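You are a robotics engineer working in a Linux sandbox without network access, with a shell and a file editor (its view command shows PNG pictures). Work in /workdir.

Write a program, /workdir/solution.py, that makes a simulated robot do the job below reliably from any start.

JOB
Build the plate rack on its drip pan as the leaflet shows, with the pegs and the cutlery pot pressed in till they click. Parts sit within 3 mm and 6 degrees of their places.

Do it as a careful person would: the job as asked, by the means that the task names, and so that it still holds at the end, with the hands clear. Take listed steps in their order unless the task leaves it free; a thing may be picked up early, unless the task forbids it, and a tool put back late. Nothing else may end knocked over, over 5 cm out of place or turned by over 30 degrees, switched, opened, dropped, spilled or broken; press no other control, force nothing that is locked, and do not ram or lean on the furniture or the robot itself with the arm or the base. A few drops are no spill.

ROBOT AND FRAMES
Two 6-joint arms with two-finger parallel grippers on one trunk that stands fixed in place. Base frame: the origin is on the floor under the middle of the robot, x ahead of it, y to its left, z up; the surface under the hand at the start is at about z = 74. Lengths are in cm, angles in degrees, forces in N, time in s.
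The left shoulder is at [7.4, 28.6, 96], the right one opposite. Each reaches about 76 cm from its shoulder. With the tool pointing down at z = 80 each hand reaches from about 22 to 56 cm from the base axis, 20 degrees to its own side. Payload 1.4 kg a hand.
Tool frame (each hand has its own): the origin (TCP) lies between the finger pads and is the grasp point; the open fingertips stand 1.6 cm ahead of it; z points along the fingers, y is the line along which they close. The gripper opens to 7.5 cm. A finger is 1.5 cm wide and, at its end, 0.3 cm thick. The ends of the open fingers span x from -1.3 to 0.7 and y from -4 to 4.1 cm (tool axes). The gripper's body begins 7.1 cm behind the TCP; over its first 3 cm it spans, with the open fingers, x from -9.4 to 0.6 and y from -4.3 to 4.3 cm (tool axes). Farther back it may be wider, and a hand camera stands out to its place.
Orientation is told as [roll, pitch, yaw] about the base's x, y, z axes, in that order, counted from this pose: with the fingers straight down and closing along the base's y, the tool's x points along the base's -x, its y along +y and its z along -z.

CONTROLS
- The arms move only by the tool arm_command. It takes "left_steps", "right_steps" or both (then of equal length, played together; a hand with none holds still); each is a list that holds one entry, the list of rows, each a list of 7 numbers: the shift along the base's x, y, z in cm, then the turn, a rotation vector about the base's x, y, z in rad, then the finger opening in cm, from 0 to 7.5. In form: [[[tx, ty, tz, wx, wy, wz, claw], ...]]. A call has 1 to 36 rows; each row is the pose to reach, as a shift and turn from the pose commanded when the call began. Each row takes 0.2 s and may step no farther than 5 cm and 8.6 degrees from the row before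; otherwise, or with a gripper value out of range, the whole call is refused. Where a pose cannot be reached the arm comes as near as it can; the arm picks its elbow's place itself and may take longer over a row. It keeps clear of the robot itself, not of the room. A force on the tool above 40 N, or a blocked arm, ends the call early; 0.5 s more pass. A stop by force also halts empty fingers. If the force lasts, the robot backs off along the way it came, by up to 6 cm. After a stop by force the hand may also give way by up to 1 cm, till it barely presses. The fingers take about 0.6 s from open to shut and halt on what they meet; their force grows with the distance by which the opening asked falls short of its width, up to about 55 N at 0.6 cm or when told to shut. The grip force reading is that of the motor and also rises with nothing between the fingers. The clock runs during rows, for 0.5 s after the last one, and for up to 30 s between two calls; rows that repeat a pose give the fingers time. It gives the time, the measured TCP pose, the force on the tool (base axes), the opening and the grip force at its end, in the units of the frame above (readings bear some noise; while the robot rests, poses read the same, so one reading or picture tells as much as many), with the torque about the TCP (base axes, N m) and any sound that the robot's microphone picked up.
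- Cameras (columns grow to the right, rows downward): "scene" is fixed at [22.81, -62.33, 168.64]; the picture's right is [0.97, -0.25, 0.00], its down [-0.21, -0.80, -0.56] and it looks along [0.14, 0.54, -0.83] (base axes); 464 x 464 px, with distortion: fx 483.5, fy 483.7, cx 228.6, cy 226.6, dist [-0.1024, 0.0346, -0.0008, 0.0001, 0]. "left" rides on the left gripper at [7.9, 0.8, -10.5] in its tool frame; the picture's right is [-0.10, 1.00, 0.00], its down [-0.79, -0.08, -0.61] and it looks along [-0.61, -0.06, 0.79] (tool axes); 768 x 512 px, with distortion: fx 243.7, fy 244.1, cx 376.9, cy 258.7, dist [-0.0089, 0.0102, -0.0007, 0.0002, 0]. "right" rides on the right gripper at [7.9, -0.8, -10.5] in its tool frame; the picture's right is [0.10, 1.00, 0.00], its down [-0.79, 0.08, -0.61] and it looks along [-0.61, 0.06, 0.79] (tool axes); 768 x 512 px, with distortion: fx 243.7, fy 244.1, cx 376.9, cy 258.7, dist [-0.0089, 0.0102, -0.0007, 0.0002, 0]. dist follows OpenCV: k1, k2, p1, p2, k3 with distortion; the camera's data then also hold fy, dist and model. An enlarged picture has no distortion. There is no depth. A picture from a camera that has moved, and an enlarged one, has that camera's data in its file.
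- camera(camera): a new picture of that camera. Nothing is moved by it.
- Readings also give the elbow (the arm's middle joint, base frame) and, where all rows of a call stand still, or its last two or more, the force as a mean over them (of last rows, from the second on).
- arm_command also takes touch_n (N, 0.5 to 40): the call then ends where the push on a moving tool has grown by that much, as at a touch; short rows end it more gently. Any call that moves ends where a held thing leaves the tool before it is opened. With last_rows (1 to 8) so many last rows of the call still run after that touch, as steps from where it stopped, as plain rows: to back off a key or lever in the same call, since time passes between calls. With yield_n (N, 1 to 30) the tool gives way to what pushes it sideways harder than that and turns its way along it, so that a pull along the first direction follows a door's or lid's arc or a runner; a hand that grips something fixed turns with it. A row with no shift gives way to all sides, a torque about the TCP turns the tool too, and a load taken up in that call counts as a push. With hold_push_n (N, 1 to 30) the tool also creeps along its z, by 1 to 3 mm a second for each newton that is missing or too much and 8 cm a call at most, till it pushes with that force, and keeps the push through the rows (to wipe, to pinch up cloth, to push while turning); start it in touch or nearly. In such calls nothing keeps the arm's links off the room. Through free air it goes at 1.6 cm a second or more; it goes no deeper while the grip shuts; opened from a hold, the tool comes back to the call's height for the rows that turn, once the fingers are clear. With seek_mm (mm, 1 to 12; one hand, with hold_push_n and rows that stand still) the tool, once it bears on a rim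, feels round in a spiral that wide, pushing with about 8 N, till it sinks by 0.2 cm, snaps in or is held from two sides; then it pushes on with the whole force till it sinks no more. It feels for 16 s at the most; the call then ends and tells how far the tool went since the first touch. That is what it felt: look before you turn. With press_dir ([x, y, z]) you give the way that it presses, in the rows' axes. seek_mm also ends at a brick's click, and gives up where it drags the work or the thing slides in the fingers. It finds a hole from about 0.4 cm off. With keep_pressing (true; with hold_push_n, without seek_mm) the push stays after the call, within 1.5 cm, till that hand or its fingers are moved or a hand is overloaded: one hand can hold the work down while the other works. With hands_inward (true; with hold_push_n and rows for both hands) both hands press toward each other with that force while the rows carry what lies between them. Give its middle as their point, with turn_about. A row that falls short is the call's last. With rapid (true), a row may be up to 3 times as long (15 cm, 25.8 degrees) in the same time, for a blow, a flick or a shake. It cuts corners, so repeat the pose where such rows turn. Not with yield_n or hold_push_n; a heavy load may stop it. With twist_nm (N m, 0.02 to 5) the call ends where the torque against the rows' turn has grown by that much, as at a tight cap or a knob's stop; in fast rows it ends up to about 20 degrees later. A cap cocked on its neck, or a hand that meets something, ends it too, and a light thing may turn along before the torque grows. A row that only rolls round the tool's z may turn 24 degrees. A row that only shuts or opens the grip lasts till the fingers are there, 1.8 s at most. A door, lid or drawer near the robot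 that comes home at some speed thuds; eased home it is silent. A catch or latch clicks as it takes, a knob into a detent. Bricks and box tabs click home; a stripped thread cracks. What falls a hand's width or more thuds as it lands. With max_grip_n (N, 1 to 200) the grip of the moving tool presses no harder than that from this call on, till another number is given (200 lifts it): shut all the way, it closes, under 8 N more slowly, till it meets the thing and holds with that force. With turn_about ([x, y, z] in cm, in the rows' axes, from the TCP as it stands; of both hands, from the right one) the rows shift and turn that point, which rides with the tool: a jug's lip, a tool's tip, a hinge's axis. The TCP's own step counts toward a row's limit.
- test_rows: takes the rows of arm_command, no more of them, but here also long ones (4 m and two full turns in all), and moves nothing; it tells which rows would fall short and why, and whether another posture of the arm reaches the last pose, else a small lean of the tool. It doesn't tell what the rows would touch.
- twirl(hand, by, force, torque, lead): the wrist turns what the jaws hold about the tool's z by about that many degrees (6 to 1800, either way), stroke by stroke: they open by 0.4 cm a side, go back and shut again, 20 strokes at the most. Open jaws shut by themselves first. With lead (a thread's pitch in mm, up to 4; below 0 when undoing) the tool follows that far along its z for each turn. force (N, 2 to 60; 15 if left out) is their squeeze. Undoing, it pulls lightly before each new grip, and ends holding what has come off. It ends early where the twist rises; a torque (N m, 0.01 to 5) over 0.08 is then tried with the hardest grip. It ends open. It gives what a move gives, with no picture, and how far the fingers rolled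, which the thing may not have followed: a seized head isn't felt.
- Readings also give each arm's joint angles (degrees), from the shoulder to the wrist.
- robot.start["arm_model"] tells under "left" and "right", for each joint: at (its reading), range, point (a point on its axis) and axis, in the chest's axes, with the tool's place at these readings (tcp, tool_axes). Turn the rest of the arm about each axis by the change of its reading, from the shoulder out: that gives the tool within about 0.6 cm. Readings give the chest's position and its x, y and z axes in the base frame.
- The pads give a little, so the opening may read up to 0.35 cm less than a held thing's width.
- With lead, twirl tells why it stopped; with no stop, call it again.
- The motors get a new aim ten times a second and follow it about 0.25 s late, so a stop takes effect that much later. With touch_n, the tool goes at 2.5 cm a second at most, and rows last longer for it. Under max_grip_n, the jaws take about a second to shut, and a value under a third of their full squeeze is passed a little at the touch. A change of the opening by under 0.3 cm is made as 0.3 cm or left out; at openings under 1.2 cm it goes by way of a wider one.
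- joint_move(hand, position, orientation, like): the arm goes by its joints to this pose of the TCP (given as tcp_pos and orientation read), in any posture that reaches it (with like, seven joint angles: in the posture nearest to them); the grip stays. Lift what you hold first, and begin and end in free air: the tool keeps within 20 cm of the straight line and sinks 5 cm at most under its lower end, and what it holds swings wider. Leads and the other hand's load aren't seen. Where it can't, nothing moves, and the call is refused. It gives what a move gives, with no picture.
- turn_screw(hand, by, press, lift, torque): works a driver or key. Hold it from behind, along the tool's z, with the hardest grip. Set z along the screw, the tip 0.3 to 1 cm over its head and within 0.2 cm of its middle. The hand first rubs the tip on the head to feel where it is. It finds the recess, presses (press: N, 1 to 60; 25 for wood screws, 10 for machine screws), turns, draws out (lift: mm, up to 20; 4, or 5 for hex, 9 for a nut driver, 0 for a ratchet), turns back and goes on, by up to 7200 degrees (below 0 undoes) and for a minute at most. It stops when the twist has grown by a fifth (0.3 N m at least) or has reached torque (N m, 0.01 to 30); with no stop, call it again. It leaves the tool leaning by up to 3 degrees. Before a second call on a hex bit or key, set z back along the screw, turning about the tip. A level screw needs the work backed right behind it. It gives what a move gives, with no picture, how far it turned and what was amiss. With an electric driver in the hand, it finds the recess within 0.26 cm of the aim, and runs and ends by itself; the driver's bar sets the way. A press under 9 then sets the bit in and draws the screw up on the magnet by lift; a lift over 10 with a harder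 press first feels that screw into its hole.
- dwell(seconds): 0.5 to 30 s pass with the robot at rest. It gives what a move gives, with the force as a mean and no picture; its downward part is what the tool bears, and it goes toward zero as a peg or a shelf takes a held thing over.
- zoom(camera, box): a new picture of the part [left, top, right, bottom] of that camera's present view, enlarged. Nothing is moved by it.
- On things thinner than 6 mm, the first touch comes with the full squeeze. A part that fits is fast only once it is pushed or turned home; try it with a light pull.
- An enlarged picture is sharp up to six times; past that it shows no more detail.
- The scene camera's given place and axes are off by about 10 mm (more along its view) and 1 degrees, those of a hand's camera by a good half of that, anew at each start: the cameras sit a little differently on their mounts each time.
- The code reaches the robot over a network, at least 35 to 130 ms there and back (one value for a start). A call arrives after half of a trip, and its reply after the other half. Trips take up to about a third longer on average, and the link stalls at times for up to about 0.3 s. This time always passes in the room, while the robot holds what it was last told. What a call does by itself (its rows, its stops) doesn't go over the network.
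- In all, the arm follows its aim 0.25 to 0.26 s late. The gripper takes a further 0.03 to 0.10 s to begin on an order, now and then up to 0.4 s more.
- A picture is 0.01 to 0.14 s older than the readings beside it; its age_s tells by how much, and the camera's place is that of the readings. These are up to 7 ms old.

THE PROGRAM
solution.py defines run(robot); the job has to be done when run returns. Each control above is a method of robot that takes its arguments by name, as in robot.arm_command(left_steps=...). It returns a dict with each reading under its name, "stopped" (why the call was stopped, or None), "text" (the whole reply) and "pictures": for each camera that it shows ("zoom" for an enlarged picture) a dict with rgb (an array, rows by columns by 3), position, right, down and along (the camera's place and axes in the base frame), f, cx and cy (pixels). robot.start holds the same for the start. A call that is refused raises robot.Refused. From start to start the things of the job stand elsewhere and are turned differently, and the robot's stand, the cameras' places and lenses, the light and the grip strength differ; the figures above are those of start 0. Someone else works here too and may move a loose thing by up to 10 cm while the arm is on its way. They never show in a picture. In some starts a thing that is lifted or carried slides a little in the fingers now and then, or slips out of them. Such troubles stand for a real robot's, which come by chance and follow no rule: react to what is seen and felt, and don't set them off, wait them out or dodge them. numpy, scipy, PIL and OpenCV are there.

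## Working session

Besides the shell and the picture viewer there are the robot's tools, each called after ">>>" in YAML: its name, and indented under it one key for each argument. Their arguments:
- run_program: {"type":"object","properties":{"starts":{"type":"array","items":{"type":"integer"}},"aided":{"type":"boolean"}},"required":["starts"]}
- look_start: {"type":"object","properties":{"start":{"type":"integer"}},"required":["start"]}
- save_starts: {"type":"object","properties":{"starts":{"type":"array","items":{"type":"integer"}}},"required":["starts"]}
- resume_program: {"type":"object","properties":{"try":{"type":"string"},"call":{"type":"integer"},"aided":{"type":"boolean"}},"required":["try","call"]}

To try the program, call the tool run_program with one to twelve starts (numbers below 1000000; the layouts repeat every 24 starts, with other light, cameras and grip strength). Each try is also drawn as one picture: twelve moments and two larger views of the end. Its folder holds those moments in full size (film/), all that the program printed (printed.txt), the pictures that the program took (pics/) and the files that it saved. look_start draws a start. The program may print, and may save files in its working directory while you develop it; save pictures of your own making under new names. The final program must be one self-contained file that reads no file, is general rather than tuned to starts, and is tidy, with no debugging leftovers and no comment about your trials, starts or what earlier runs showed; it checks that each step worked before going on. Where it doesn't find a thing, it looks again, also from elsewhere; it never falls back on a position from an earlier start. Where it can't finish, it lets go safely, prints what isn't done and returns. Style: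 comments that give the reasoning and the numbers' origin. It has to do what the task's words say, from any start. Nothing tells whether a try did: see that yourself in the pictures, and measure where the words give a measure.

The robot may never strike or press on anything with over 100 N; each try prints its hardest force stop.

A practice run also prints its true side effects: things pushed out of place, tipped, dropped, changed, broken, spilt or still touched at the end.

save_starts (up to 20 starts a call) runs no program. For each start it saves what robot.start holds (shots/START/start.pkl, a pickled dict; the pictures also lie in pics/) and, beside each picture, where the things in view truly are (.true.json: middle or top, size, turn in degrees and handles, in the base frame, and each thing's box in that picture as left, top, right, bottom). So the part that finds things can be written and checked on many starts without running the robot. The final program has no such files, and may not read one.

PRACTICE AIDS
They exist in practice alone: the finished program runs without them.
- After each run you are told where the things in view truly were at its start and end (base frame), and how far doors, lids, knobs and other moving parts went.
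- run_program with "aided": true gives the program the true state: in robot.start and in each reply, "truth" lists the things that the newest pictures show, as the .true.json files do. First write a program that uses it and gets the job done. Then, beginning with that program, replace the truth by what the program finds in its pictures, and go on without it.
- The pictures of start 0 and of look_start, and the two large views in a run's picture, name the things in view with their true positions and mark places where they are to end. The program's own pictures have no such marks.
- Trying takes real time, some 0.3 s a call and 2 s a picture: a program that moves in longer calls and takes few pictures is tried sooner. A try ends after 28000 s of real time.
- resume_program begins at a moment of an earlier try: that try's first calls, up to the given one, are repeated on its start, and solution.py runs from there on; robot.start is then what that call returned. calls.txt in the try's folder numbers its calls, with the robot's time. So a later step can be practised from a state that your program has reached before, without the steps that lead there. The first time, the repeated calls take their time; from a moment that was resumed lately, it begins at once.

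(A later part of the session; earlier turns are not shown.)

```bash
cd /workdir; wc -l src/*; cat src/k_rack.py
```

```text
   110 src/a_geom.py
    92 src/b_kin.py
   232 src/c_shapes.py
   180 src/d_view.py
   207 src/e_world.py
   205 src/f_arm.py
    93 src/g_plan.py
   164 src/h_grasp.py
   248 src/i_find.py
   273 src/j_job.py
   486 src/k_rack.py
  2290 total


# ---------------------------------------------------------------------------------------------
# Building the rack
# ---------------------------------------------------------------------------------------------

HOVER = 0.45                                  # cm over the mouth at which a part is lined up
CAUGHT = 0.6                                  # cm over its seat from which a pressed part may lift its rail
# Offsets (cm, along and across the view) for further tries at a hole; its chamfer catches 1.5 mm.
TRIES = [(0, 0), (0, 0), (0, 0.16), (0, -0.16), (0.16, 0), (-0.16, 0), (0, 0),
         (0.2, 0.2), (-0.2, -0.2), (0.2, -0.2), (-0.2, 0.2)]
ATTEMPTS = 7                                  # at one place, counting those that a moved or slipped part spoils
SEARCHES = 4                                  # of the whole table, for a thing that the job can't go on without
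FLUSH = 0.15                                  # cm over its seat; a peg stands 0.35 to 0.5 high till it clicks
TOLERANCE = 0.3                               # cm, from the task
SEATED = 0.33                                 # cm that a seated bar may seem too high; on a lug it is 0.55


class Place:
    """Where a part belongs, as a pose in the pan's frame, and the places that it rests on. It meets
    the mouth of its pocket or hole at `mouth` cm over its seat, with the given points of its own."""

    def __init__(self, name, kind, local, bases=()):
        self.name, self.kind, self.local, self.bases, self.thing = name, kind, local, bases, None
        self.pressed = len(bases) == 1
        self.mouth, self.points = [(LUG_HEIGHT, [(-8, 0, 0), (8, 0, 0)]), (TENON, [(0, 0, -TENON)]),
                                   (PIN_HEIGHT, [(-PIN_HOLE_X, 0, 0), (PIN_HOLE_X, 0, 0)])][len(bases)]


def leaflet_places(pan, stand):
    """The leaflet's steps 2 to 8 in order. In a row the far pegs go first, so none is reached over."""
    feet = [Place(f"{side} foot", "foot", pose((x, 0, PAN_FLOOR), yawed(90)))
            for side, x in (("left", -PIN_HOLE_X), ("right", PIN_HOLE_X))]
    rails = [Place(f"{row} rail", kind, pose((0, y, PAN_FLOOR + FOOT[2])), feet)
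             for row, kind, y in zip(("back", "middle", "front"), ("plain rail", "plain rail", "green rail"), PIN_X[::-1])]
    pressed = []
    for rail, kind, holes in zip(rails + rails[2:], ("long peg", "long peg", "short peg", "pot"),
                                 (PEG_HOLE_X, PEG_HOLE_X, PEG_HOLE_X[:3], PEG_HOLE_X[3:])):
        row = [Place(f"{kind} in hole {PEG_HOLE_X.index(x) + 1} of the {rail.name}", kind, rail.local @ pose((x, 0, RAIL[2])), [rail])
               for x in holes]
        pressed += sorted(row, key=lambda place: -norm((pan @ place.local)[:3, 3] - stand))
    return feet + rails + pressed


class Job(Bench):
    def __init__(self, robot):
        super().__init__(robot)
        self.slots, self.places, self.doubtful = list(STAND_SLOTS), [], []
        self.trouble = None                      # the last failure, until it has been cleared up
        self.witness, self.caught = None, False  # for the part being fitted: the arm that watches, and whether it is well in
        self.pot.collar = pose((*RING_AT, RING_TOP))

    # -- Where things are and where they go

    def lost(self):
        return [thing for thing in self.kit if thing not in self.world.things and thing not in self.pan.riders]

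    def stock(self, kind):
        """The parts of a kind that are to be had, as things or as slots of the stand, with their poses.
        They come in lots by urgency: one that lies loose on the pan is in the way, so it should be the next."""
        loose = [(thing, thing.pose) for thing in self.world.things if thing.kind == kind and thing not in self.pan.riders]
        on_pan = [(thing, frame) for thing, frame in loose if (abs((inv(self.pan.frame) @ frame)[:2, 3]) < PAN_HALF).all()]
        standing = [(slot, self.stand.frame @ pose((*slot[1], COLLAR_TOP))) for slot in self.slots if slot[0] == kind]
        return [lot for lot in (on_pan, loose, standing) if lot]

    def take_stock(self):
        """Find the kit while the arms' errors are still unknown. An edge that is mistaken at the outset can hold the filter
        off the truth, so each fixture in turn is tried as the first, and what agrees best with the views is kept."""
        views, blank, outcomes = self.survey(), self.world.state(), []
        for fixtures in itertools.permutations(self.kit[:2]):
            for thing in fixtures:
                self.seek(thing, views)
            review(self.world, views)
            for thing in self.kit[2:]:
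                self.seek(thing, views)
            outcomes.append((agreement(self.world, views), self.world.state()))
            self.world.revert(blank)
        self.world.revert(max(outcomes, key=lambda outcome: outcome[0])[1])

    def gather(self, kind=None):
        """Search the table for the things whose places are unknown. What stays hidden is sought
        again, from elsewhere, if it is a fixture or if no other part of this kind is left."""
        for _ in range(SEARCHES):
            needed = [self.pan, self.stand] + [thing for thing in self.lost() if thing.kind == kind and not self.stock(kind)]
            if any(thing.searches < (SEARCHES if thing in needed else 1) for thing in self.lost()):
                views = self.survey()
                for thing in self.lost():
                    self.seek(thing, views)
        for fixture in set(self.lost()) & {self.pan, self.stand}:
            raise Failed(f"the {fixture.kind} cannot be found")

    def seek(self, thing, views):
        before, thing.searches = thing.frame, thing.searches + 1
        if thing in self.lost() and not self.still_in_collar(thing, views):
            if find(self.world, thing, views, self.solids(self.world.things)) and thing is self.pan:
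                self.orient_pan(before)

    def still_in_collar(self, thing, views):
        if thing.collar is None or self.stand in self.lost():
            return False
        before = self.world.state()
        self.world.spawn(thing, self.stand, thing.collar, spread(0.04, 1))
        shown = [(self.world.see(thing, view, firm=True), thing.last_fit is not None) for view in replay(views)]
        if sum(seen for seen, _ in shown) < max(3, sum(expected for _, expected in shown) / 2):
            self.world.revert(before)
        return thing in self.world.things

    def orient_pan(self, before):
        """The pan looks the same both ways round. The green rail goes on the side of the arm that
        fetches the short pegs, or stays where it is, and what was built rides along."""
        ways = [self.pan.frame, self.pan.frame @ pose(rotation=yawed(180))]
        holes = [(x, PIN_X[0], 0) for x in PEG_HOLE_X[:3]]
        self.pan.frame = min(ways, key=lambda way: -way[:3, 0] @ before[:3, 0] if self.pan.riders
                             else norm(apply(way, holes) - self.arms[1].linkage.base).max())
        for rider in self.pan.riders:
            self.world.spawn(rider, self.pan, inv(before) @ rider.frame, spread((0.12, 0.12, 0.02), 0.4))

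    def stays_on_board(self, frame, roll):
        """Whether a pot that lies at this pose can roll so many cm either way and keep its weight over the board."""
        local = inv(self.stand.frame) @ frame
        weights = apply(local, POT_HEIGHT / 3 * UP) + np.outer((-roll, roll), np.cross(local[:3, 2], UP))
        return (abs(weights[:, :2]) < BOARD[:2] / 2 - 0.5).all()

    def secure_pot(self):
        """A pot that lies on the board rolls by about 1 cm while the pegs are drawn. From the edge
        it would drop off and run on, perhaps off the table, so it is first laid farther in."""
        pot, how = self.pot, HANDLING["pot"]
        self.gather()
        if pot.holder:
            return self.set_down(pot)
        if pot in self.lost() or pot.frame[2, 3] < ON_SOMETHING + POT_RADIUS or self.stays_on_board(pot.frame, 2.5):
            return
        room, axis = self.room(without=pot), np.linspace(POT_RADIUS - TENON, POT_HEIGHT - 1, 5)[:, None] * UP
        spots = [pose((x, y, 0)) @ pot.frame for x, y in shifts(12, 1)]
        spots = [spot for spot in spots if self.stays_on_board(spot, 4)
                 and room.distance(apply(spot, axis) + UP).min() > POT_RADIUS + 0.7]
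        for spot, arm in itertools.product(spots[:30], self.arms[::-1]):
            costs, spins = stances(arm, room, "pot", pot.frame, how.grasps)
            costs += stances(arm, room, "pot", spot, how.grasps)[0] + how.carrying
            if costs.min() < 2 * HAND_OVER:
                self.pick(arm, pot, (spins @ how.grasps)[costs.argmin()])
                pot.origin = spot
                self.set_down(pot)
                return self.confirm(arm, WIDE, pot)

    def goal(self, place, height=0.0):
        """The pose for a part at this height over its seat, going by the parts that it rests on."""
        asked = [base.thing.frame @ inv(base.local) @ place.local for base in place.bases] or [self.pan.frame @ place.local]
        frame = asked[0]
        if len(asked) == 2:
            left, right = (apply(frame, point) for frame, point in zip(asked, place.points))
            frame = pose((left + right) / 2, yawed(yaw_of(right - left)))
        return raised(aligned(frame, 2, UP), height)

    def offsets(self, place, thing):
        return apply(thing.pose, place.points) - apply(self.goal(place), place.points)

    def height(self, place, thing):
        return self.offsets(place, thing)[:, 2].max()

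    # -- Getting a part into a hand that can fit it

    def finishing(self, place, without=None):
        """For each arm, the cost of fitting a part with each grasp."""
        how, room = HANDLING[place.kind], self.room(without=without)
        return {arm: stances(arm, room, place.kind, self.goal(place), how.grasps, pressed=place.pressed)[0] + how.fitting
                for arm in self.arms}

    def best_of(self, place, lot, aside):
        """The arm, the part and the grasp that serve this place best, or None. With `aside` the open
        fingers come down that far off the part's middle, to miss something that lies beside it."""
        how, options = HANDLING[place.kind], []
        finish = self.finishing(place, lot[0][0] if len(lot) == 1 else None)
        for arm, (source, frame) in itertools.product(self.arms, lot):
            costs, spins = stances(arm, self.room(), place.kind, frame, how.grasps @ pose((0, aside, 0)), 0.5 if aside else 1)
            options += [(costs[k] + how.carrying[k], finish[arm][k], arm, source, spins[k] @ how.grasps[k])
                        for k in np.flatnonzero(np.isfinite(costs))]
        # Plans with a hand-over take long to work out, so only the easiest grasps are followed up.
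        options.sort(key=lambda option: option[0])
        best = min(options, key=lambda option: sum(option[:2]), default=(np.inf, np.inf))
        for batch, again, beyond in ((options[:8], False, 2 * HAND_OVER), (options[8:30], False, np.inf), (options[:8], True, np.inf)):
            for cost, _, arm, source, grasp in batch:
                if sum(best[:2]) >= beyond:
                    rest = self.onward(arm, place.kind, grasp, finish, again)[0]
                    best = min(best, (cost, rest, arm, source, grasp), key=lambda option: sum(option[:2]))
        return best[2:] if np.isfinite(best[1]) else None

    def choose(self, place):
        for lot, aside in itertools.product(self.stock(place.kind), (0, 0.65, -0.65)):
            best = self.best_of(place, lot, aside)
            if best:
                arm, source, grasp = best
                return arm, source if isinstance(source, Thing) else self.single_out(source), grasp @ pose((0, aside, 0))
        loose = [thing for thing in self.world.things if thing.kind == place.kind and thing not in self.pan.riders]
        raise Missing(loose, f"no hand can bring a {place.kind} to its place")

    def single_out(self, slot):
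        """A peg that is about to be taken becomes a thing of its own."""
        self.slots.remove(slot)
        self.stand.shape = stand_shape(self.slots)
        peg = Thing(slot[0])
        peg.collar = pose((*slot[1], COLLAR_TOP))
        self.kit.append(peg)
        return self.world.spawn(peg, self.stand, peg.collar, spread(0.04, 1))

    def fetch(self, place):
        """A part for this place, held so that it can be fitted, and its frame turned to suit."""
        thing = next((thing for thing in self.world.things if thing.holder), None)
        if thing and thing.kind != place.kind:
            self.set_down(thing)
        if not thing or not thing.holder:
            arm, thing, grasp = self.choose(place)
            self.pick(arm, thing, grasp)
        how = HANDLING[place.kind]
        for _ in range(3):
            grasp = inv(thing.frame)
            (cost,), (spin,) = stances(thing.holder, self.room(), place.kind, self.goal(place), grasp[None], 0.5, place.pressed)
            cost, passed = cost if how.fits(grasp) else np.inf, np.inf
            if cost > 2 * HAND_OVER:
                passed, meeting, theirs = self.onward(thing.holder, place.kind, grasp, self.finishing(place), np.isinf(cost))
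            if cost < passed:
                thing.frame = thing.frame @ inv(spin)
                return thing
            if np.isinf(passed):
                break
            self.pass_over(thing, meeting, theirs)
        self.set_down(thing)
        raise Failed(f"the {place.kind} could not be brought to its place as it was held")

    # -- Fitting it

    def post_witness(self, place, thing):
        """The holder's camera can't tell how far off a pressed part is or how it leans toward it, so the other
        hand's camera watches from the side: from as low and as square to the first as gives a clear view."""
        arm, other, seat = thing.holder, self.other(thing.holder), self.goal(place)
        target, tools = seat[:3, 3] + 3 * UP, []
        for aside, lean, distance in itertools.product(range(-42, 43, 7), (12, 22, 32, 42, 50), (24, 29, 35)):
            tool = tool_pose((0, 0, 0), yaw_of(target - other.linkage.base) + aside, lean)
            tools.append(pose(target - apply(tool @ other.mount, distance * unit(np.array(AFAR_RAY)))) @ tool)
        tools, work = np.array(tools), seat @ inv(thing.frame)
        aim = arm.linkage.chain(pushing_aims(arm, work, FORCES[-2], seat[:3, 3]))[0]
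        room = self.room(*[arm_solid(arm, tool, arm.width) for tool in (arm.tool, work, aim, backed(work, BACK))])
        cost = strain(other, tools) / 4 + 2 * tightness(room.clearance(other, tools, hand_balls(FULL_OPEN)) - 2)
        points = apply(seat, [(x, y, z) for x, y in ((0.7, 0), (-0.7, 0), (0, 0.7), (0, -0.7)) for z in (0.1, 0.6, 1.5, 3, 5)])
        solids = self.world.solids((thing, arm, other)) + [(arm.shape, inv(work))]
        for k in np.flatnonzero(np.isfinite(cost)):
            eye = (tools[k] @ other.mount)[:3, 3]
            shown = 1 - np.any([solid.hides(apply(back, points), apply(back, eye)) for solid, back in solids], 0).mean()
            square = abs(np.cross(unit(target - eye), unit((target - arm.eye[:3, 3]) * [1, 1, 0]))[2])
            cost[k] += norm(target - eye) / 60 - 3 * shown ** 2 * square
        other.opening = FULL_OPEN
        return other if any(self.reaches(other, tools[k]) for k in np.argsort(cost)[:5] if np.isfinite(cost[k])) else None

    def look_at(self, place, thing):
        """Look at the part together with what it goes on. Once it is well in its hole, neither can have strayed."""
        if self.caught:
            self.look(thing.holder, framing(thing))
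        else:
            self.confirm(thing.holder, framing(thing), thing, self.pan, *[base.thing for base in place.bases if place.pressed])
        if self.witness:
            self.look(self.witness, AFAR, [] if self.caught else [thing])
        self.caught = self.caught or place.pressed and self.height(place, thing) < CAUGHT

    def line_up(self, place, thing, aside):
        """Bring the part over the mouth, by sight. Each step lands 0.6 mm off by chance, so the demand eases."""
        for within in (0.07, 0.1, 0.1, 0.12, 0.15, 0.2):
            self.look_at(place, thing)
            over = pose(aside) @ self.goal(place, place.mouth + HOVER)
            if norm((apply(thing.pose, place.points) - apply(over, place.points)) * [1, 1, 0.25]).max() < within:
                return
            thing.holder.steer(over @ inv(thing.frame))

    def lower(self, place, thing, aside):
        """Tells whether the part went in: a loose one to its seat, a pressed one past the mouth."""
        self.descend(thing, pose(aside) @ self.goal(place, place.mouth - 0.5), place.mouth + 0.5)
        self.look_at(place, thing)
        if place.pressed:
            return thing.holder.clicks > 0 or self.height(place, thing) < place.mouth - 0.1
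        return abs(self.offsets(place, thing)[:, 2]).max() < SEATED

    def press(self, place, thing, aside):
        """Push harder and harder, keeping the part upright over its hole, and tell whether it clicked.
        On the rim a hard push would twist it out of the fingers, so that waits till the tenon is in."""
        arm = thing.holder

        def push(force, height):
            arm.push(pose(aside) @ self.goal(place, height) @ inv(thing.frame), force, thing.pose[:3, 3])

        try:
            for force in FORCES:
                if arm.clicks or not self.caught and self.height(place, thing) > place.mouth - min(0.35, force / 70):
                    break
                push(force, self.height(place, thing))
                arm.unsettle(0.7, 2)
                if not arm.clicks:
                    self.world.loosen([thing], between_pads(thing, spread((0.05, 0.02, 0.05), (0.2, 1.5, 0.2))))
                    self.look_at(place, thing)
        except Failed as trouble:
            print(f"{place.name}: {trouble}")
        push(0, 0 if arm.clicks else self.height(place, thing))
        return arm.clicks > 0

    def back_off(self, place, thing):
        """The part stood on the rim. That tells how far from the camera it is, which pictures tell poorly."""
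        arm, offsets = thing.holder, self.offsets(place, thing)
        point, short = apply(thing.pose, place.points)[offsets[:, 2].argmax()], place.mouth - offsets[:, 2].max()
        self.world.loosen([thing], between_pads(thing, SLIDE / 16))
        if abs(short) < 0.6 and not self.witness:
            self.world.assume(thing, place.bases[0].thing if place.pressed else self.pan, point, [short], 0.08 ** 2, axes=[2])
        self.jostle()
        arm.steer(raised(arm.tool, place.mouth + HOVER - self.offsets(place, thing)[:, 2].min()))

    def jostle(self):
        """A touch may have moved the pan, the rack in its pockets, and each part within its play."""
        self.world.loosen([self.pan, *self.pan.riders], spread((0.04, 0.04, 0), (0, 0, 0.15)))
        if self.pan.riders:
            self.world.loosen(self.pan.riders, spread((0.06, 0.06, 0), (0, 0, 0.15)))
        for rider in self.pan.riders:
            self.world.loosen([rider], spread((0.025, 0.025, 0.01), 0.08))

    def fit(self, place, thing):
        arm, held = thing.holder, inv(thing.frame)
        inward = unit((arm.linkage.base - self.goal(place)[:3, 3]) * [1, 1, 0])
        above = [pose(back * inward) @ self.goal(place, up) @ held for up, back in ((7, 0), (7, 3), (6, 6), (4.5, 2))]
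        start = self.first_free(arm, above, 1.5)
        arm.tried.append(self.goal(place) @ held)
        self.travel(arm, self.goal(place, LIFT) @ held if start is None else start)
        self.confirm(arm, WIDE, thing, self.pan)
        if len(self.pan.riders) > 2:
            self.rule_out_lookalikes(self.pan)
        self.witness = self.post_witness(place, thing) if place.pressed else None
        if self.witness:
            self.look(self.witness, AFAR, [thing])
        self.travel(arm, self.goal(place, place.mouth + HOVER + 0.1) @ inv(thing.frame), 1.5)
        arm.clicks, self.caught = 0, False
        for along, across in TRIES:
            aside = yawed(yaw_of(thing.pose[:3, 3] - arm.eye[:3, 3])) @ [along, across, 0]
            if self.caught:  # it stays in its hole and is rocked a little; a peg's click may also have gone unheard
                done = self.press(place, thing, aside) or "peg" in place.kind and self.height(place, thing) < FLUSH
            else:
                self.line_up(place, thing, aside)
                done = self.lower(place, thing, aside) and (not place.pressed or self.press(place, thing, np.zeros(3)))
            if done:
                break
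            if not self.caught:
                self.back_off(place, thing)
        else:
            if not self.caught:
                raise Failed(f"the {place.name} does not go in")
            self.doubtful.append(place)
        try:
            self.let_go(thing)
        finally:
            self.jostle()
            if place.pressed:
                self.fasten(place, thing)
        if not place.pressed:
            self.accept(place, thing, arm)

    def lies_within(self, place, thing, limit):
        miss = self.offsets(place, thing)
        return abs(miss[:, 2]).max() < limit and norm(miss).max() < limit + 0.15

    def overlook(self, arm, *watched):
        """Look at the rack from above, on this arm's side. Returns what showed."""
        toward = (self.pan.frame[:3, 3] - arm.linkage.base) * [1, 1, 0]
        self.park(self.other(arm))
        tool = self.first_free(arm, [tool_pose(self.pan.frame[:3, 3] - back * unit(toward) + up * UP, yaw_of(toward), lean)
                                     for up in (17, 24) for back, lean in ((5, 12), (10, 25), (0, 0), (15, 35))], 2.5)
        return self.look(arm, WIDE, watched) if tool is not None and self.reaches(arm, tool) else []

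    def accept(self, place, thing, arm):
        """A loose part that is seen to lie in its place rides with the pan from now on."""
        self.confirm(arm, WIDE, thing)
        for looker in (self.other(arm), arm):
            if not self.lies_within(place, thing, 0.22):  # one picture tells heights poorly
                self.world.loosen([thing], spread(0.15, 0.3))
                self.overlook(looker, thing)
        if not self.lies_within(place, thing, SEATED):
            raise Failed(f"the {place.name} is not seated")
        play = in_axes(thing.frame) @ spread((0.12, 0.1, 0.04), (0.3, 0.15, 0.6)) @ in_axes(thing.frame).T
        self.world.assume(thing, self.pan, thing.frame[:3, 3], gap(self.goal(place), thing.frame), play)
        self.pan.riders.append(thing)
        place.thing = thing

    def fasten(self, place, thing):
        """A part that has clicked in is one piece with its rail. It may lean a few degrees, so only its foot is looked for."""
        rail = place.bases[0]
        self.world.forget(thing)
        self.kit.remove(thing)
        rail.thing.shape = rail.thing.shape.bearing(thing.shape, *(inv(rail.local) @ place.local)[:3, 3], RAIL[2] + 2)
        place.thing = thing

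    # -- The whole

    def recover(self, trouble, put_back):
        """Get the hands clear, and give up on the places of what has gone missing or left a hand."""
        lost = [thing for thing in getattr(trouble, "things", ()) if not thing.holder]
        for arm in self.arms:
            load = self.held(arm)
            if load and HANDLING[load.kind].fills(arm.width):
                self.world.loosen([load], between_pads(load, 4 * SLIDE))
            elif load:
                lost.append(load)
        for thing in {self.pan if thing in self.pan.riders else thing for thing in lost}:
            self.lose(thing)
        for arm in sorted(self.arms, key=lambda arm: self.held(arm) is not None):
            arm.load = np.zeros(6)
            if not self.held(arm) and arm.opening < 1:
                arm.grip(min(FULL_OPEN, arm.width + 2))
            room, balls = self.surroundings(arm)
            if room.clearance(arm, arm.tool[None], balls)[0] < 2 or arm.tool[2, 3] < TABLE_Z + 18:
                arm.line(raised(arm.tool, LIFT) if self.held(arm) else backed(arm.tool, BACK))
        for load in filter(None, map(self.held, self.arms if put_back else ())):
            self.set_down(load)

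    def insist(self, name, action, times):
        """Try an action up to so many times, clearing up after each failure. Tells whether it worked.
        A part that keeps failing is put back, to be looked at and taken anew."""
        for count in range(times):
            try:
                if self.trouble:
                    self.recover(self.trouble, put_back=count % 3 == 0)
                    self.trouble = None
                action()
                return True
            except (Failed, self.arms[0].robot.Refused) as error:
                self.trouble = error
                print(f"{name}: {error}")
        return False

    def plan(self):
        self.take_stock()
        self.gather()
        self.places = leaflet_places(self.pan.frame, self.arms[1].linkage.base)

    def fill(self, place):
        if not place.thing:
            self.gather(place.kind)
            self.fit(place, self.fetch(place))
        for arm in self.arms:
            arm.tried = []

    def build(self):
        """The whole job up to the last part; tells whether all of them are in."""
        if not self.insist("looking round", self.plan, 3):
            return False
        self.insist("securing the pot", self.secure_pot, 3)
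        return all(self.insist(place.name, lambda: self.fill(place), ATTEMPTS) for place in self.places)

    def clear_off(self):
        """Set down what is still held and take the hands away."""
        for load in filter(None, map(self.held, self.arms)):
            self.set_down(load)
        for arm in self.arms:
            self.park(arm)

    def inspect(self):
        """From both sides: does each part show in its place, with the hands off?"""
        shown = set()
        for arm in self.arms:
            self.jostle()
            seen = self.overlook(arm, self.pan)
            shown.update(place for place in self.places if seen and self.sits(place, seen))
            self.park(arm)
        self.doubtful = [place for place in self.places if place not in shown or place in self.doubtful]

    def sits(self, place, seen):
        if not place.pressed:
            return place.thing in seen and norm(self.offsets(place, place.thing)).max() < TOLERANCE
        part = Thing(place.kind, self.goal(place))
        fit = self.view.fit(self.world.outline(self.view, part), part.frame, spread(0.05, 2))
        return fit is not None and fit.support > ENOUGH


def run(robot):
    job = Job(robot)
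    built = job.build()
    if not job.insist("clearing off", job.clear_off, 3):
        print("Not done: the hands could not be taken clear.")
    if not built:
        print("Not done:", ", ".join(place.name for place in job.places if not place.thing) or "the whole rack")
    elif not job.insist("the last look", job.inspect, 2) or job.doubtful:
        print("All parts were fitted, but not seen in place at the end:", ", ".join(place.name for place in job.doubtful) or "the rack")
    else:
        print("The rack is built.")
```

```bash
cd /workdir; cat src/j_job.py
```

```text
# ---------------------------------------------------------------------------------------------
# The two arms at the table: looking, travelling, taking and passing things
# ---------------------------------------------------------------------------------------------

LEAFLET = Shape(plain=[((-30, 5, 16), (54, 10, 34))])  # with room for its spread, in a frame that leans back
LEAFLET_AT = pose((0, 20, 0), turn([-0.38, 0, 0]))     # from the peg stand
# Moves that may have gone unseen: of a part between the pads (tool axes), and of one that lies about.
# A thing that was moved farther than that counts as missing and is sought anew.
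SLIDE = spread((0.6, 0.05, 0.6), (0.5, 5, 0.5))
NUDGE = spread((0.4, 0.4, 0.05), (0.3, 0.3, 2))
# Poses, in a thing's own frame, at which it looks much the same: a hole or a pin farther on, or end for end.
BY_HOLES = [pose((x, 0, 0)) for x in (-9.75, -4.75, 4.75, 9.75)]
LOOKALIKES = {"foot": [pose((x, 0, 0)) for x in PIN_X[::2]], "plain rail": BY_HOLES,
              "green rail": BY_HOLES + [pose(rotation=yawed(180))], "pan": BY_HOLES[1:3] + [pose((0, y, 0)) for y in PIN_X[::2]],
              "pot": [pose(POT_HEIGHT * UP, turn([math.pi, 0, 0]))],
              **{kind: [pose((height - less) * UP, turn([math.pi, 0, 0])) for less in (0, TENON)] for kind, height in PEG_HEIGHT.items()}}
# Places to look from, mirrored for the two arms: degrees inward about the shoulder, radius, height,
# lean, and degrees that the camera glances inward. Each spot of the table shows from two or more.
STATIONS = [(35, 27, 100, 12, 0), (45, 30, 93, 20, -30), (40, 35, 101, 25, 20), (35, 24, 97, -12, 0), (15, 35, 101, 25, -25),
            (5, 27, 100, 12, 0), (-10, 22, 97, -12, 0), (-15, 35, 101, 25, 25), (-40, 35, 101, 25, 0), (-45, 24, 97, -5, 0)]


def between_pads(thing, cov):
    """A covariance in the axes of the tool that holds the thing, put into the thing's own."""
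    return in_axes(thing.frame).T @ cov @ in_axes(thing.frame)


def shifts(reach, step):
    """A square grid of shifts on the table, the shortest first."""
    return sorted(itertools.product(range(-reach, reach + 1, step), repeat=2), key=norm)


def framing(thing):
    return WIDE if thing.kind == "foot" or "rail" in thing.kind else CLOSE


class Bench:
    def __init__(self, robot):
        self.world = World()
        self.arms = [Arm(robot, side, self.world) for side in ("left", "right")]
        self.pan, self.stand, self.pot = Thing("pan"), Thing("stand"), Thing("pot")
        self.kit = [self.pan, self.stand, *map(Thing, ("green rail", "plain rail", "plain rail", "foot", "foot")), self.pot]
        self.view, self.surveys = None, 0

    def other(self, arm):
        return self.arms[arm is self.arms[0]]

    def held(self, arm):
        return next((thing for thing in self.world.things if thing.holder is arm), None)

    def solids(self, things):
        """Those of the things that stand on the table, with their poses; and the leaflet and the robot's chest."""
        standing = [thing for thing in things if thing.frame is not None and not thing.holder]
        leaflet = [(LEAFLET, self.stand.frame @ LEAFLET_AT)] if self.stand in standing else []
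        return [(thing.shape, thing.frame) for thing in standing] + leaflet + [(CHEST, pose())]

    def room(self, *solids, without=None):
        """All that is in the way, with any further solids. A fixture that is being sought still counts where it was."""
        things = dict.fromkeys([*self.world.things, self.stand, self.pan, *self.pan.riders])
        return Room([*solids, *self.solids(thing for thing in things if thing is not without)])

    def surroundings(self, arm):
        """The room with the other arm in it, and the balls of this hand and its load."""
        other, load, balls = self.other(arm), self.held(arm), hand_balls(max(arm.width, arm.opening))
        if load:
            own = load.shape.balls()
            balls = np.r_[balls, np.c_[apply(load.frame, own[:, :3]), own[:, 3]]]
        return self.room(arm_solid(other, other.tool, other.width)), balls

    def travel(self, arm, goal, pace=3.5):
        room, balls = self.surroundings(arm)
        arm.follow(room.route(arm, goal, balls), pace)

    def reaches(self, arm, goal):
        """Travel to a pose that the job can do without, and tell whether the arm got there."""
        try:
            self.travel(arm, goal)
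        except Unreachable:
            return False
        return True

    def first_free(self, arm, tools, wanted):
        """The first of the tool poses that is in reach and has the wanted clearance, or None."""
        (room, balls), tools = self.surroundings(arm), np.array(tools)
        good = np.isfinite(strain(arm, tools)) & (room.clearance(arm, tools, balls) > wanted)
        return tools[good.argmax()] if good.any() else None

    def park(self, arm):
        way = math.copysign(55, arm.linkage.base[1])
        goal = tool_pose(arm.linkage.base + yawed(way) @ [27, 0, 3], way, 10)
        if norm(gap(goal, arm.tool)) > 6:
            self.travel(arm, goal)

    # -- Looking

    def look(self, arm, box, watched=(), fingers=False):
        """Take a picture and learn from all that shows in it; returns what did. The rack and the fixtures come
        first, as they tell where the camera is. The watched things and the hand's own load may have moved a little."""
        world, load, astray = self.world, self.held(arm), {thing: NUDGE for thing in watched}
        if load and not HANDLING[load.kind].fills(arm.width):
            raise Missing([load])
        self.view = view = arm.picture(box)
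        if fingers:
            world.see_fingers(view)
        view.cover_gripper(arm.mount, arm.width, 0.2)
        order, seen = world.things, []
        for thing in order:
            thing.last_fit = None
            if thing is load or thing.holder and thing in watched:
                astray[thing] = between_pads(thing, SLIDE)
        # One part of the rack may show a single edge and be fitted to the wrong one, so first all count together.
        if self.pan in order and self.pan.riders:
            if world.see(self.pan, view, astray.pop(self.pan, None), self.pan.riders):
                seen.append(self.pan)
            else:
                order = [thing for thing in order if thing not in (self.pan, *self.pan.riders)]
        first = [*reversed(self.pan.riders), self.pan, self.stand]
        order.sort(key=lambda thing: first.index(thing) if thing in first else len(first) + bool(thing.holder))
        seen += [thing for thing in order if world.see(thing, view, astray.get(thing))]
        view.eye = arm.eye
        return seen

    def confirm(self, arm, box, *things):
        """Look, and if need be again with less trust in the arm, before giving up on the things' places."""
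        for box in (box, WIDE):
            seen = self.look(arm, box, things)
            if all(thing in seen for thing in things):
                return
            arm.unsettle(0.3, 3)
        raise Missing([thing for thing in things if thing not in seen])

    def rule_out_lookalikes(self, thing):
        lookalikes = [other for other in LOOKALIKES[thing.kind] if (thing.frame @ other)[2, 2] > -0.9]  # none on its head
        if lookalikes and self.world.swap_if_better(thing, self.view, lookalikes):
            raise Failed(f"the {thing.kind} lies otherwise than it seemed")

    def lose(self, thing):
        thing.searches, thing.given_up = 0, thing.given_up + [thing.pose[:3, 3]]
        for member in (thing, *thing.riders):
            self.world.forget(member)

    def survey(self):
        """Look at all of the table, each time from slightly other places. Returns the views,
        and gives up on the places of the things that mostly didn't show where they should."""
        views, verdicts, aside = [], {thing: [] for thing in self.world.things}, (0, 9, -9)[self.surveys % 3]
        for arm in self.arms:
            self.park(self.other(arm))
            inward = -math.copysign(1, arm.linkage.base[1])
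            arm.opening = arm.opening if self.held(arm) else FULL_OPEN
            for count, (azimuth, radius, z, lean, glance) in enumerate(STATIONS):
                x, y, _ = arm.linkage.base + yawed(inward * (azimuth + aside)) @ [radius + abs(aside) / 3, 0, 0]
                tool = self.first_free(arm, [tool_pose([x, y, z + up], inward * (azimuth + glance), lean) for up in (0, 4)], 2.5)
                if tool is not None and self.reaches(arm, tool):
                    seen = self.look(arm, WIDE, fingers=not self.surveys and count < 3)
                    views.append(self.view)
                    for thing in verdicts:
                        verdicts[thing] += [thing in seen] if thing.last_fit and not thing.holder else []
        self.surveys += 1
        for thing, shown in verdicts.items():
            if len(shown) > 2 and np.mean(shown) < 0.3 and thing not in self.pan.riders:
                self.lose(thing)
        return views

    # -- Taking and passing

    def close_on(self, arm, thing, grasp, lying=True):
        """From back along the fingers, go in by sight and shut them on the thing."""
        how = HANDLING[thing.kind]
        arm.opening = how.opening
        arm.tried.append(thing.frame @ grasp)
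        self.travel(arm, backed(thing.frame @ grasp, BACK))
        self.confirm(arm, WIDE, thing)
        if lying:
            self.rule_out_lookalikes(thing)
        arm.settle(backed(thing.frame @ grasp, BACK), 0.4)
        if not arm.line(thing.frame @ grasp):
            raise Failed(f"the {thing.kind} is out of the {arm.side} arm's reach")
        self.look(arm, framing(thing), [thing])
        if not thing.last_fit or thing.last_fit.support < ENOUGH:  # its outline will do here, where the fingers shade its marks
            self.confirm(arm, WIDE, thing)
        arm.settle(thing.frame @ grasp, 0.17)
        arm.grip(0)
        if not how.fills(arm.width):
            raise Missing([thing])

    def take(self, arm, thing):
        """The thing now rides with the hand. The pads have centred it and squared it to themselves."""
        self.world.hand_over(thing, arm)
        self.world.loosen([thing], between_pads(thing, spread((0.08, 0.45, 0.08), (2, 0.7, 2))))

    def pick(self, arm, thing, grasp):
        self.park(self.other(arm))
        self.close_on(arm, thing, grasp)
        thing.origin = thing.frame
        self.take(arm, thing)
        arm.line(raised(arm.tool, LIFT))
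        self.confirm(arm, framing(thing), thing)

    def pass_over(self, thing, meeting, grasp):
        giver, taker = thing.holder, self.other(thing.holder)
        self.travel(giver, meeting)
        self.confirm(giver, framing(thing), thing)
        self.world.hand_over(thing, None)
        try:
            self.close_on(taker, thing, grasp, lying=False)
        except Failed:
            self.world.hand_over(thing, giver)
            raise
        self.take(taker, thing)
        giver.grip(HANDLING[thing.kind].opening)
        giver.line(backed(giver.tool, BACK))
        self.park(giver)
        self.confirm(taker, framing(thing), thing)

    def descend(self, thing, frame, reach):
        """Aim the held thing at a pose and then ever lower, by `reach` at most, till it is held up: till
        the arm trails by more than friction explains, or pushes. A harder push would bend the wrist."""
        arm, idle = thing.holder, thing.holder.force[2]
        for depth in np.arange(0, reach, 0.33):
            arm.steer(raised(frame, -depth) @ inv(thing.frame), free=False)
            trail, push = thing.pose[2, 3] - frame[2, 3] + depth, arm.force[2] - idle
            if trail > 0.75 or push > 7 or trail > 0.45 and push > 3:
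                break
        arm.unsettle(0.5, 2)
        self.world.loosen([thing], between_pads(thing, spread(0.03, 0.2)))

    def let_go(self, thing):
        arm = thing.holder
        if norm(gap(arm.aim, arm.read)[:3]) > 0.25:
            arm.steer(arm.tool, free=False)  # a hand that still pushes would drop as it opens
        self.world.hand_over(thing, None)
        self.world.loosen([thing], spread(0.12, 1))
        arm.grip(HANDLING[thing.kind].opening)
        arm.unsettle(0, 1.5)
        arm.line(backed(arm.tool, BACK))

    def set_down(self, thing):
        """Put a held thing back where it was taken from, or else on the nearest free spot."""
        arm, balls = thing.holder, thing.shape.balls()
        lowest = (apply(thing.pose, balls[:, :3])[:, 2] - balls[:, 3]).min()
        spots = [pose((x, y, TABLE_Z - lowest)) @ thing.pose for x, y in shifts(20, 4)]
        # The table is known to reach as far toward the robot as the peg board does.
        spots = [spot for spot in spots if apply(inv(self.stand.frame) @ spot, balls[:, :3])[:, 1].min() > 4 - BOARD[1] / 2]
        tools = raised(np.array([*thing.origin @ HANDLING[thing.kind].spins, *spots]), LIFT) @ inv(thing.frame)
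        tool = self.first_free(arm, tools, 1.0)
        if tool is None:
            raise Failed(f"there is no room to set the {thing.kind} down")
        rest = raised(tool, -LIFT) @ thing.frame
        self.travel(arm, tool)
        self.look(arm, framing(thing))
        self.descend(thing, raised(rest, 1.8), 3)
        self.let_go(thing)

    def onward(self, giver, kind, grasp, finish, again):
        """The best way to pass a part to the other hand, and if need be and `again` back once more,
        given each arm's cost to finish with each grasp: its cost, meeting pose and the taker's grasp."""
        how, taker = HANDLING[kind], self.other(giver)
        cost, meetings = takeovers(giver, taker, kind, grasp)
        least, rest = cost.min((0, 2)), finish[taker].copy()
        if again and np.isinf(least + rest).all():
            for k in np.argsort(least)[:min(8, np.isfinite(least).sum())]:
                rest[k] = self.onward(taker, kind, how.grasps[k], finish, False)[0]
        cost += rest[:, None]
        for m, k, s in zip(*np.unravel_index(np.argsort(cost, None)[:min(30, np.isfinite(cost).sum())], cost.shape)):
            frame, theirs = meetings[m] @ inv(grasp), how.spins[s] @ how.grasps[k]
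            tools = np.array([frame @ theirs, backed(frame @ theirs, BACK), meetings[m], backed(meetings[m], BACK)])
            room, hand = self.room(arm_solid(giver, meetings[m], how.opening)), hand_balls(how.opening)
            if (room.clearance(taker, tools[:2], hand).min() > 0.3 and self.room().clearance(giver, tools[2:], hand).min() > 2
                    and self.room().distance(np.r_[riding(tools[0], hand), apply(frame, SHAPES[kind].balls()[:, :3])]).min() > 4):
                return cost[m, k, s], meetings[m], theirs
        return np.inf, None, None
```

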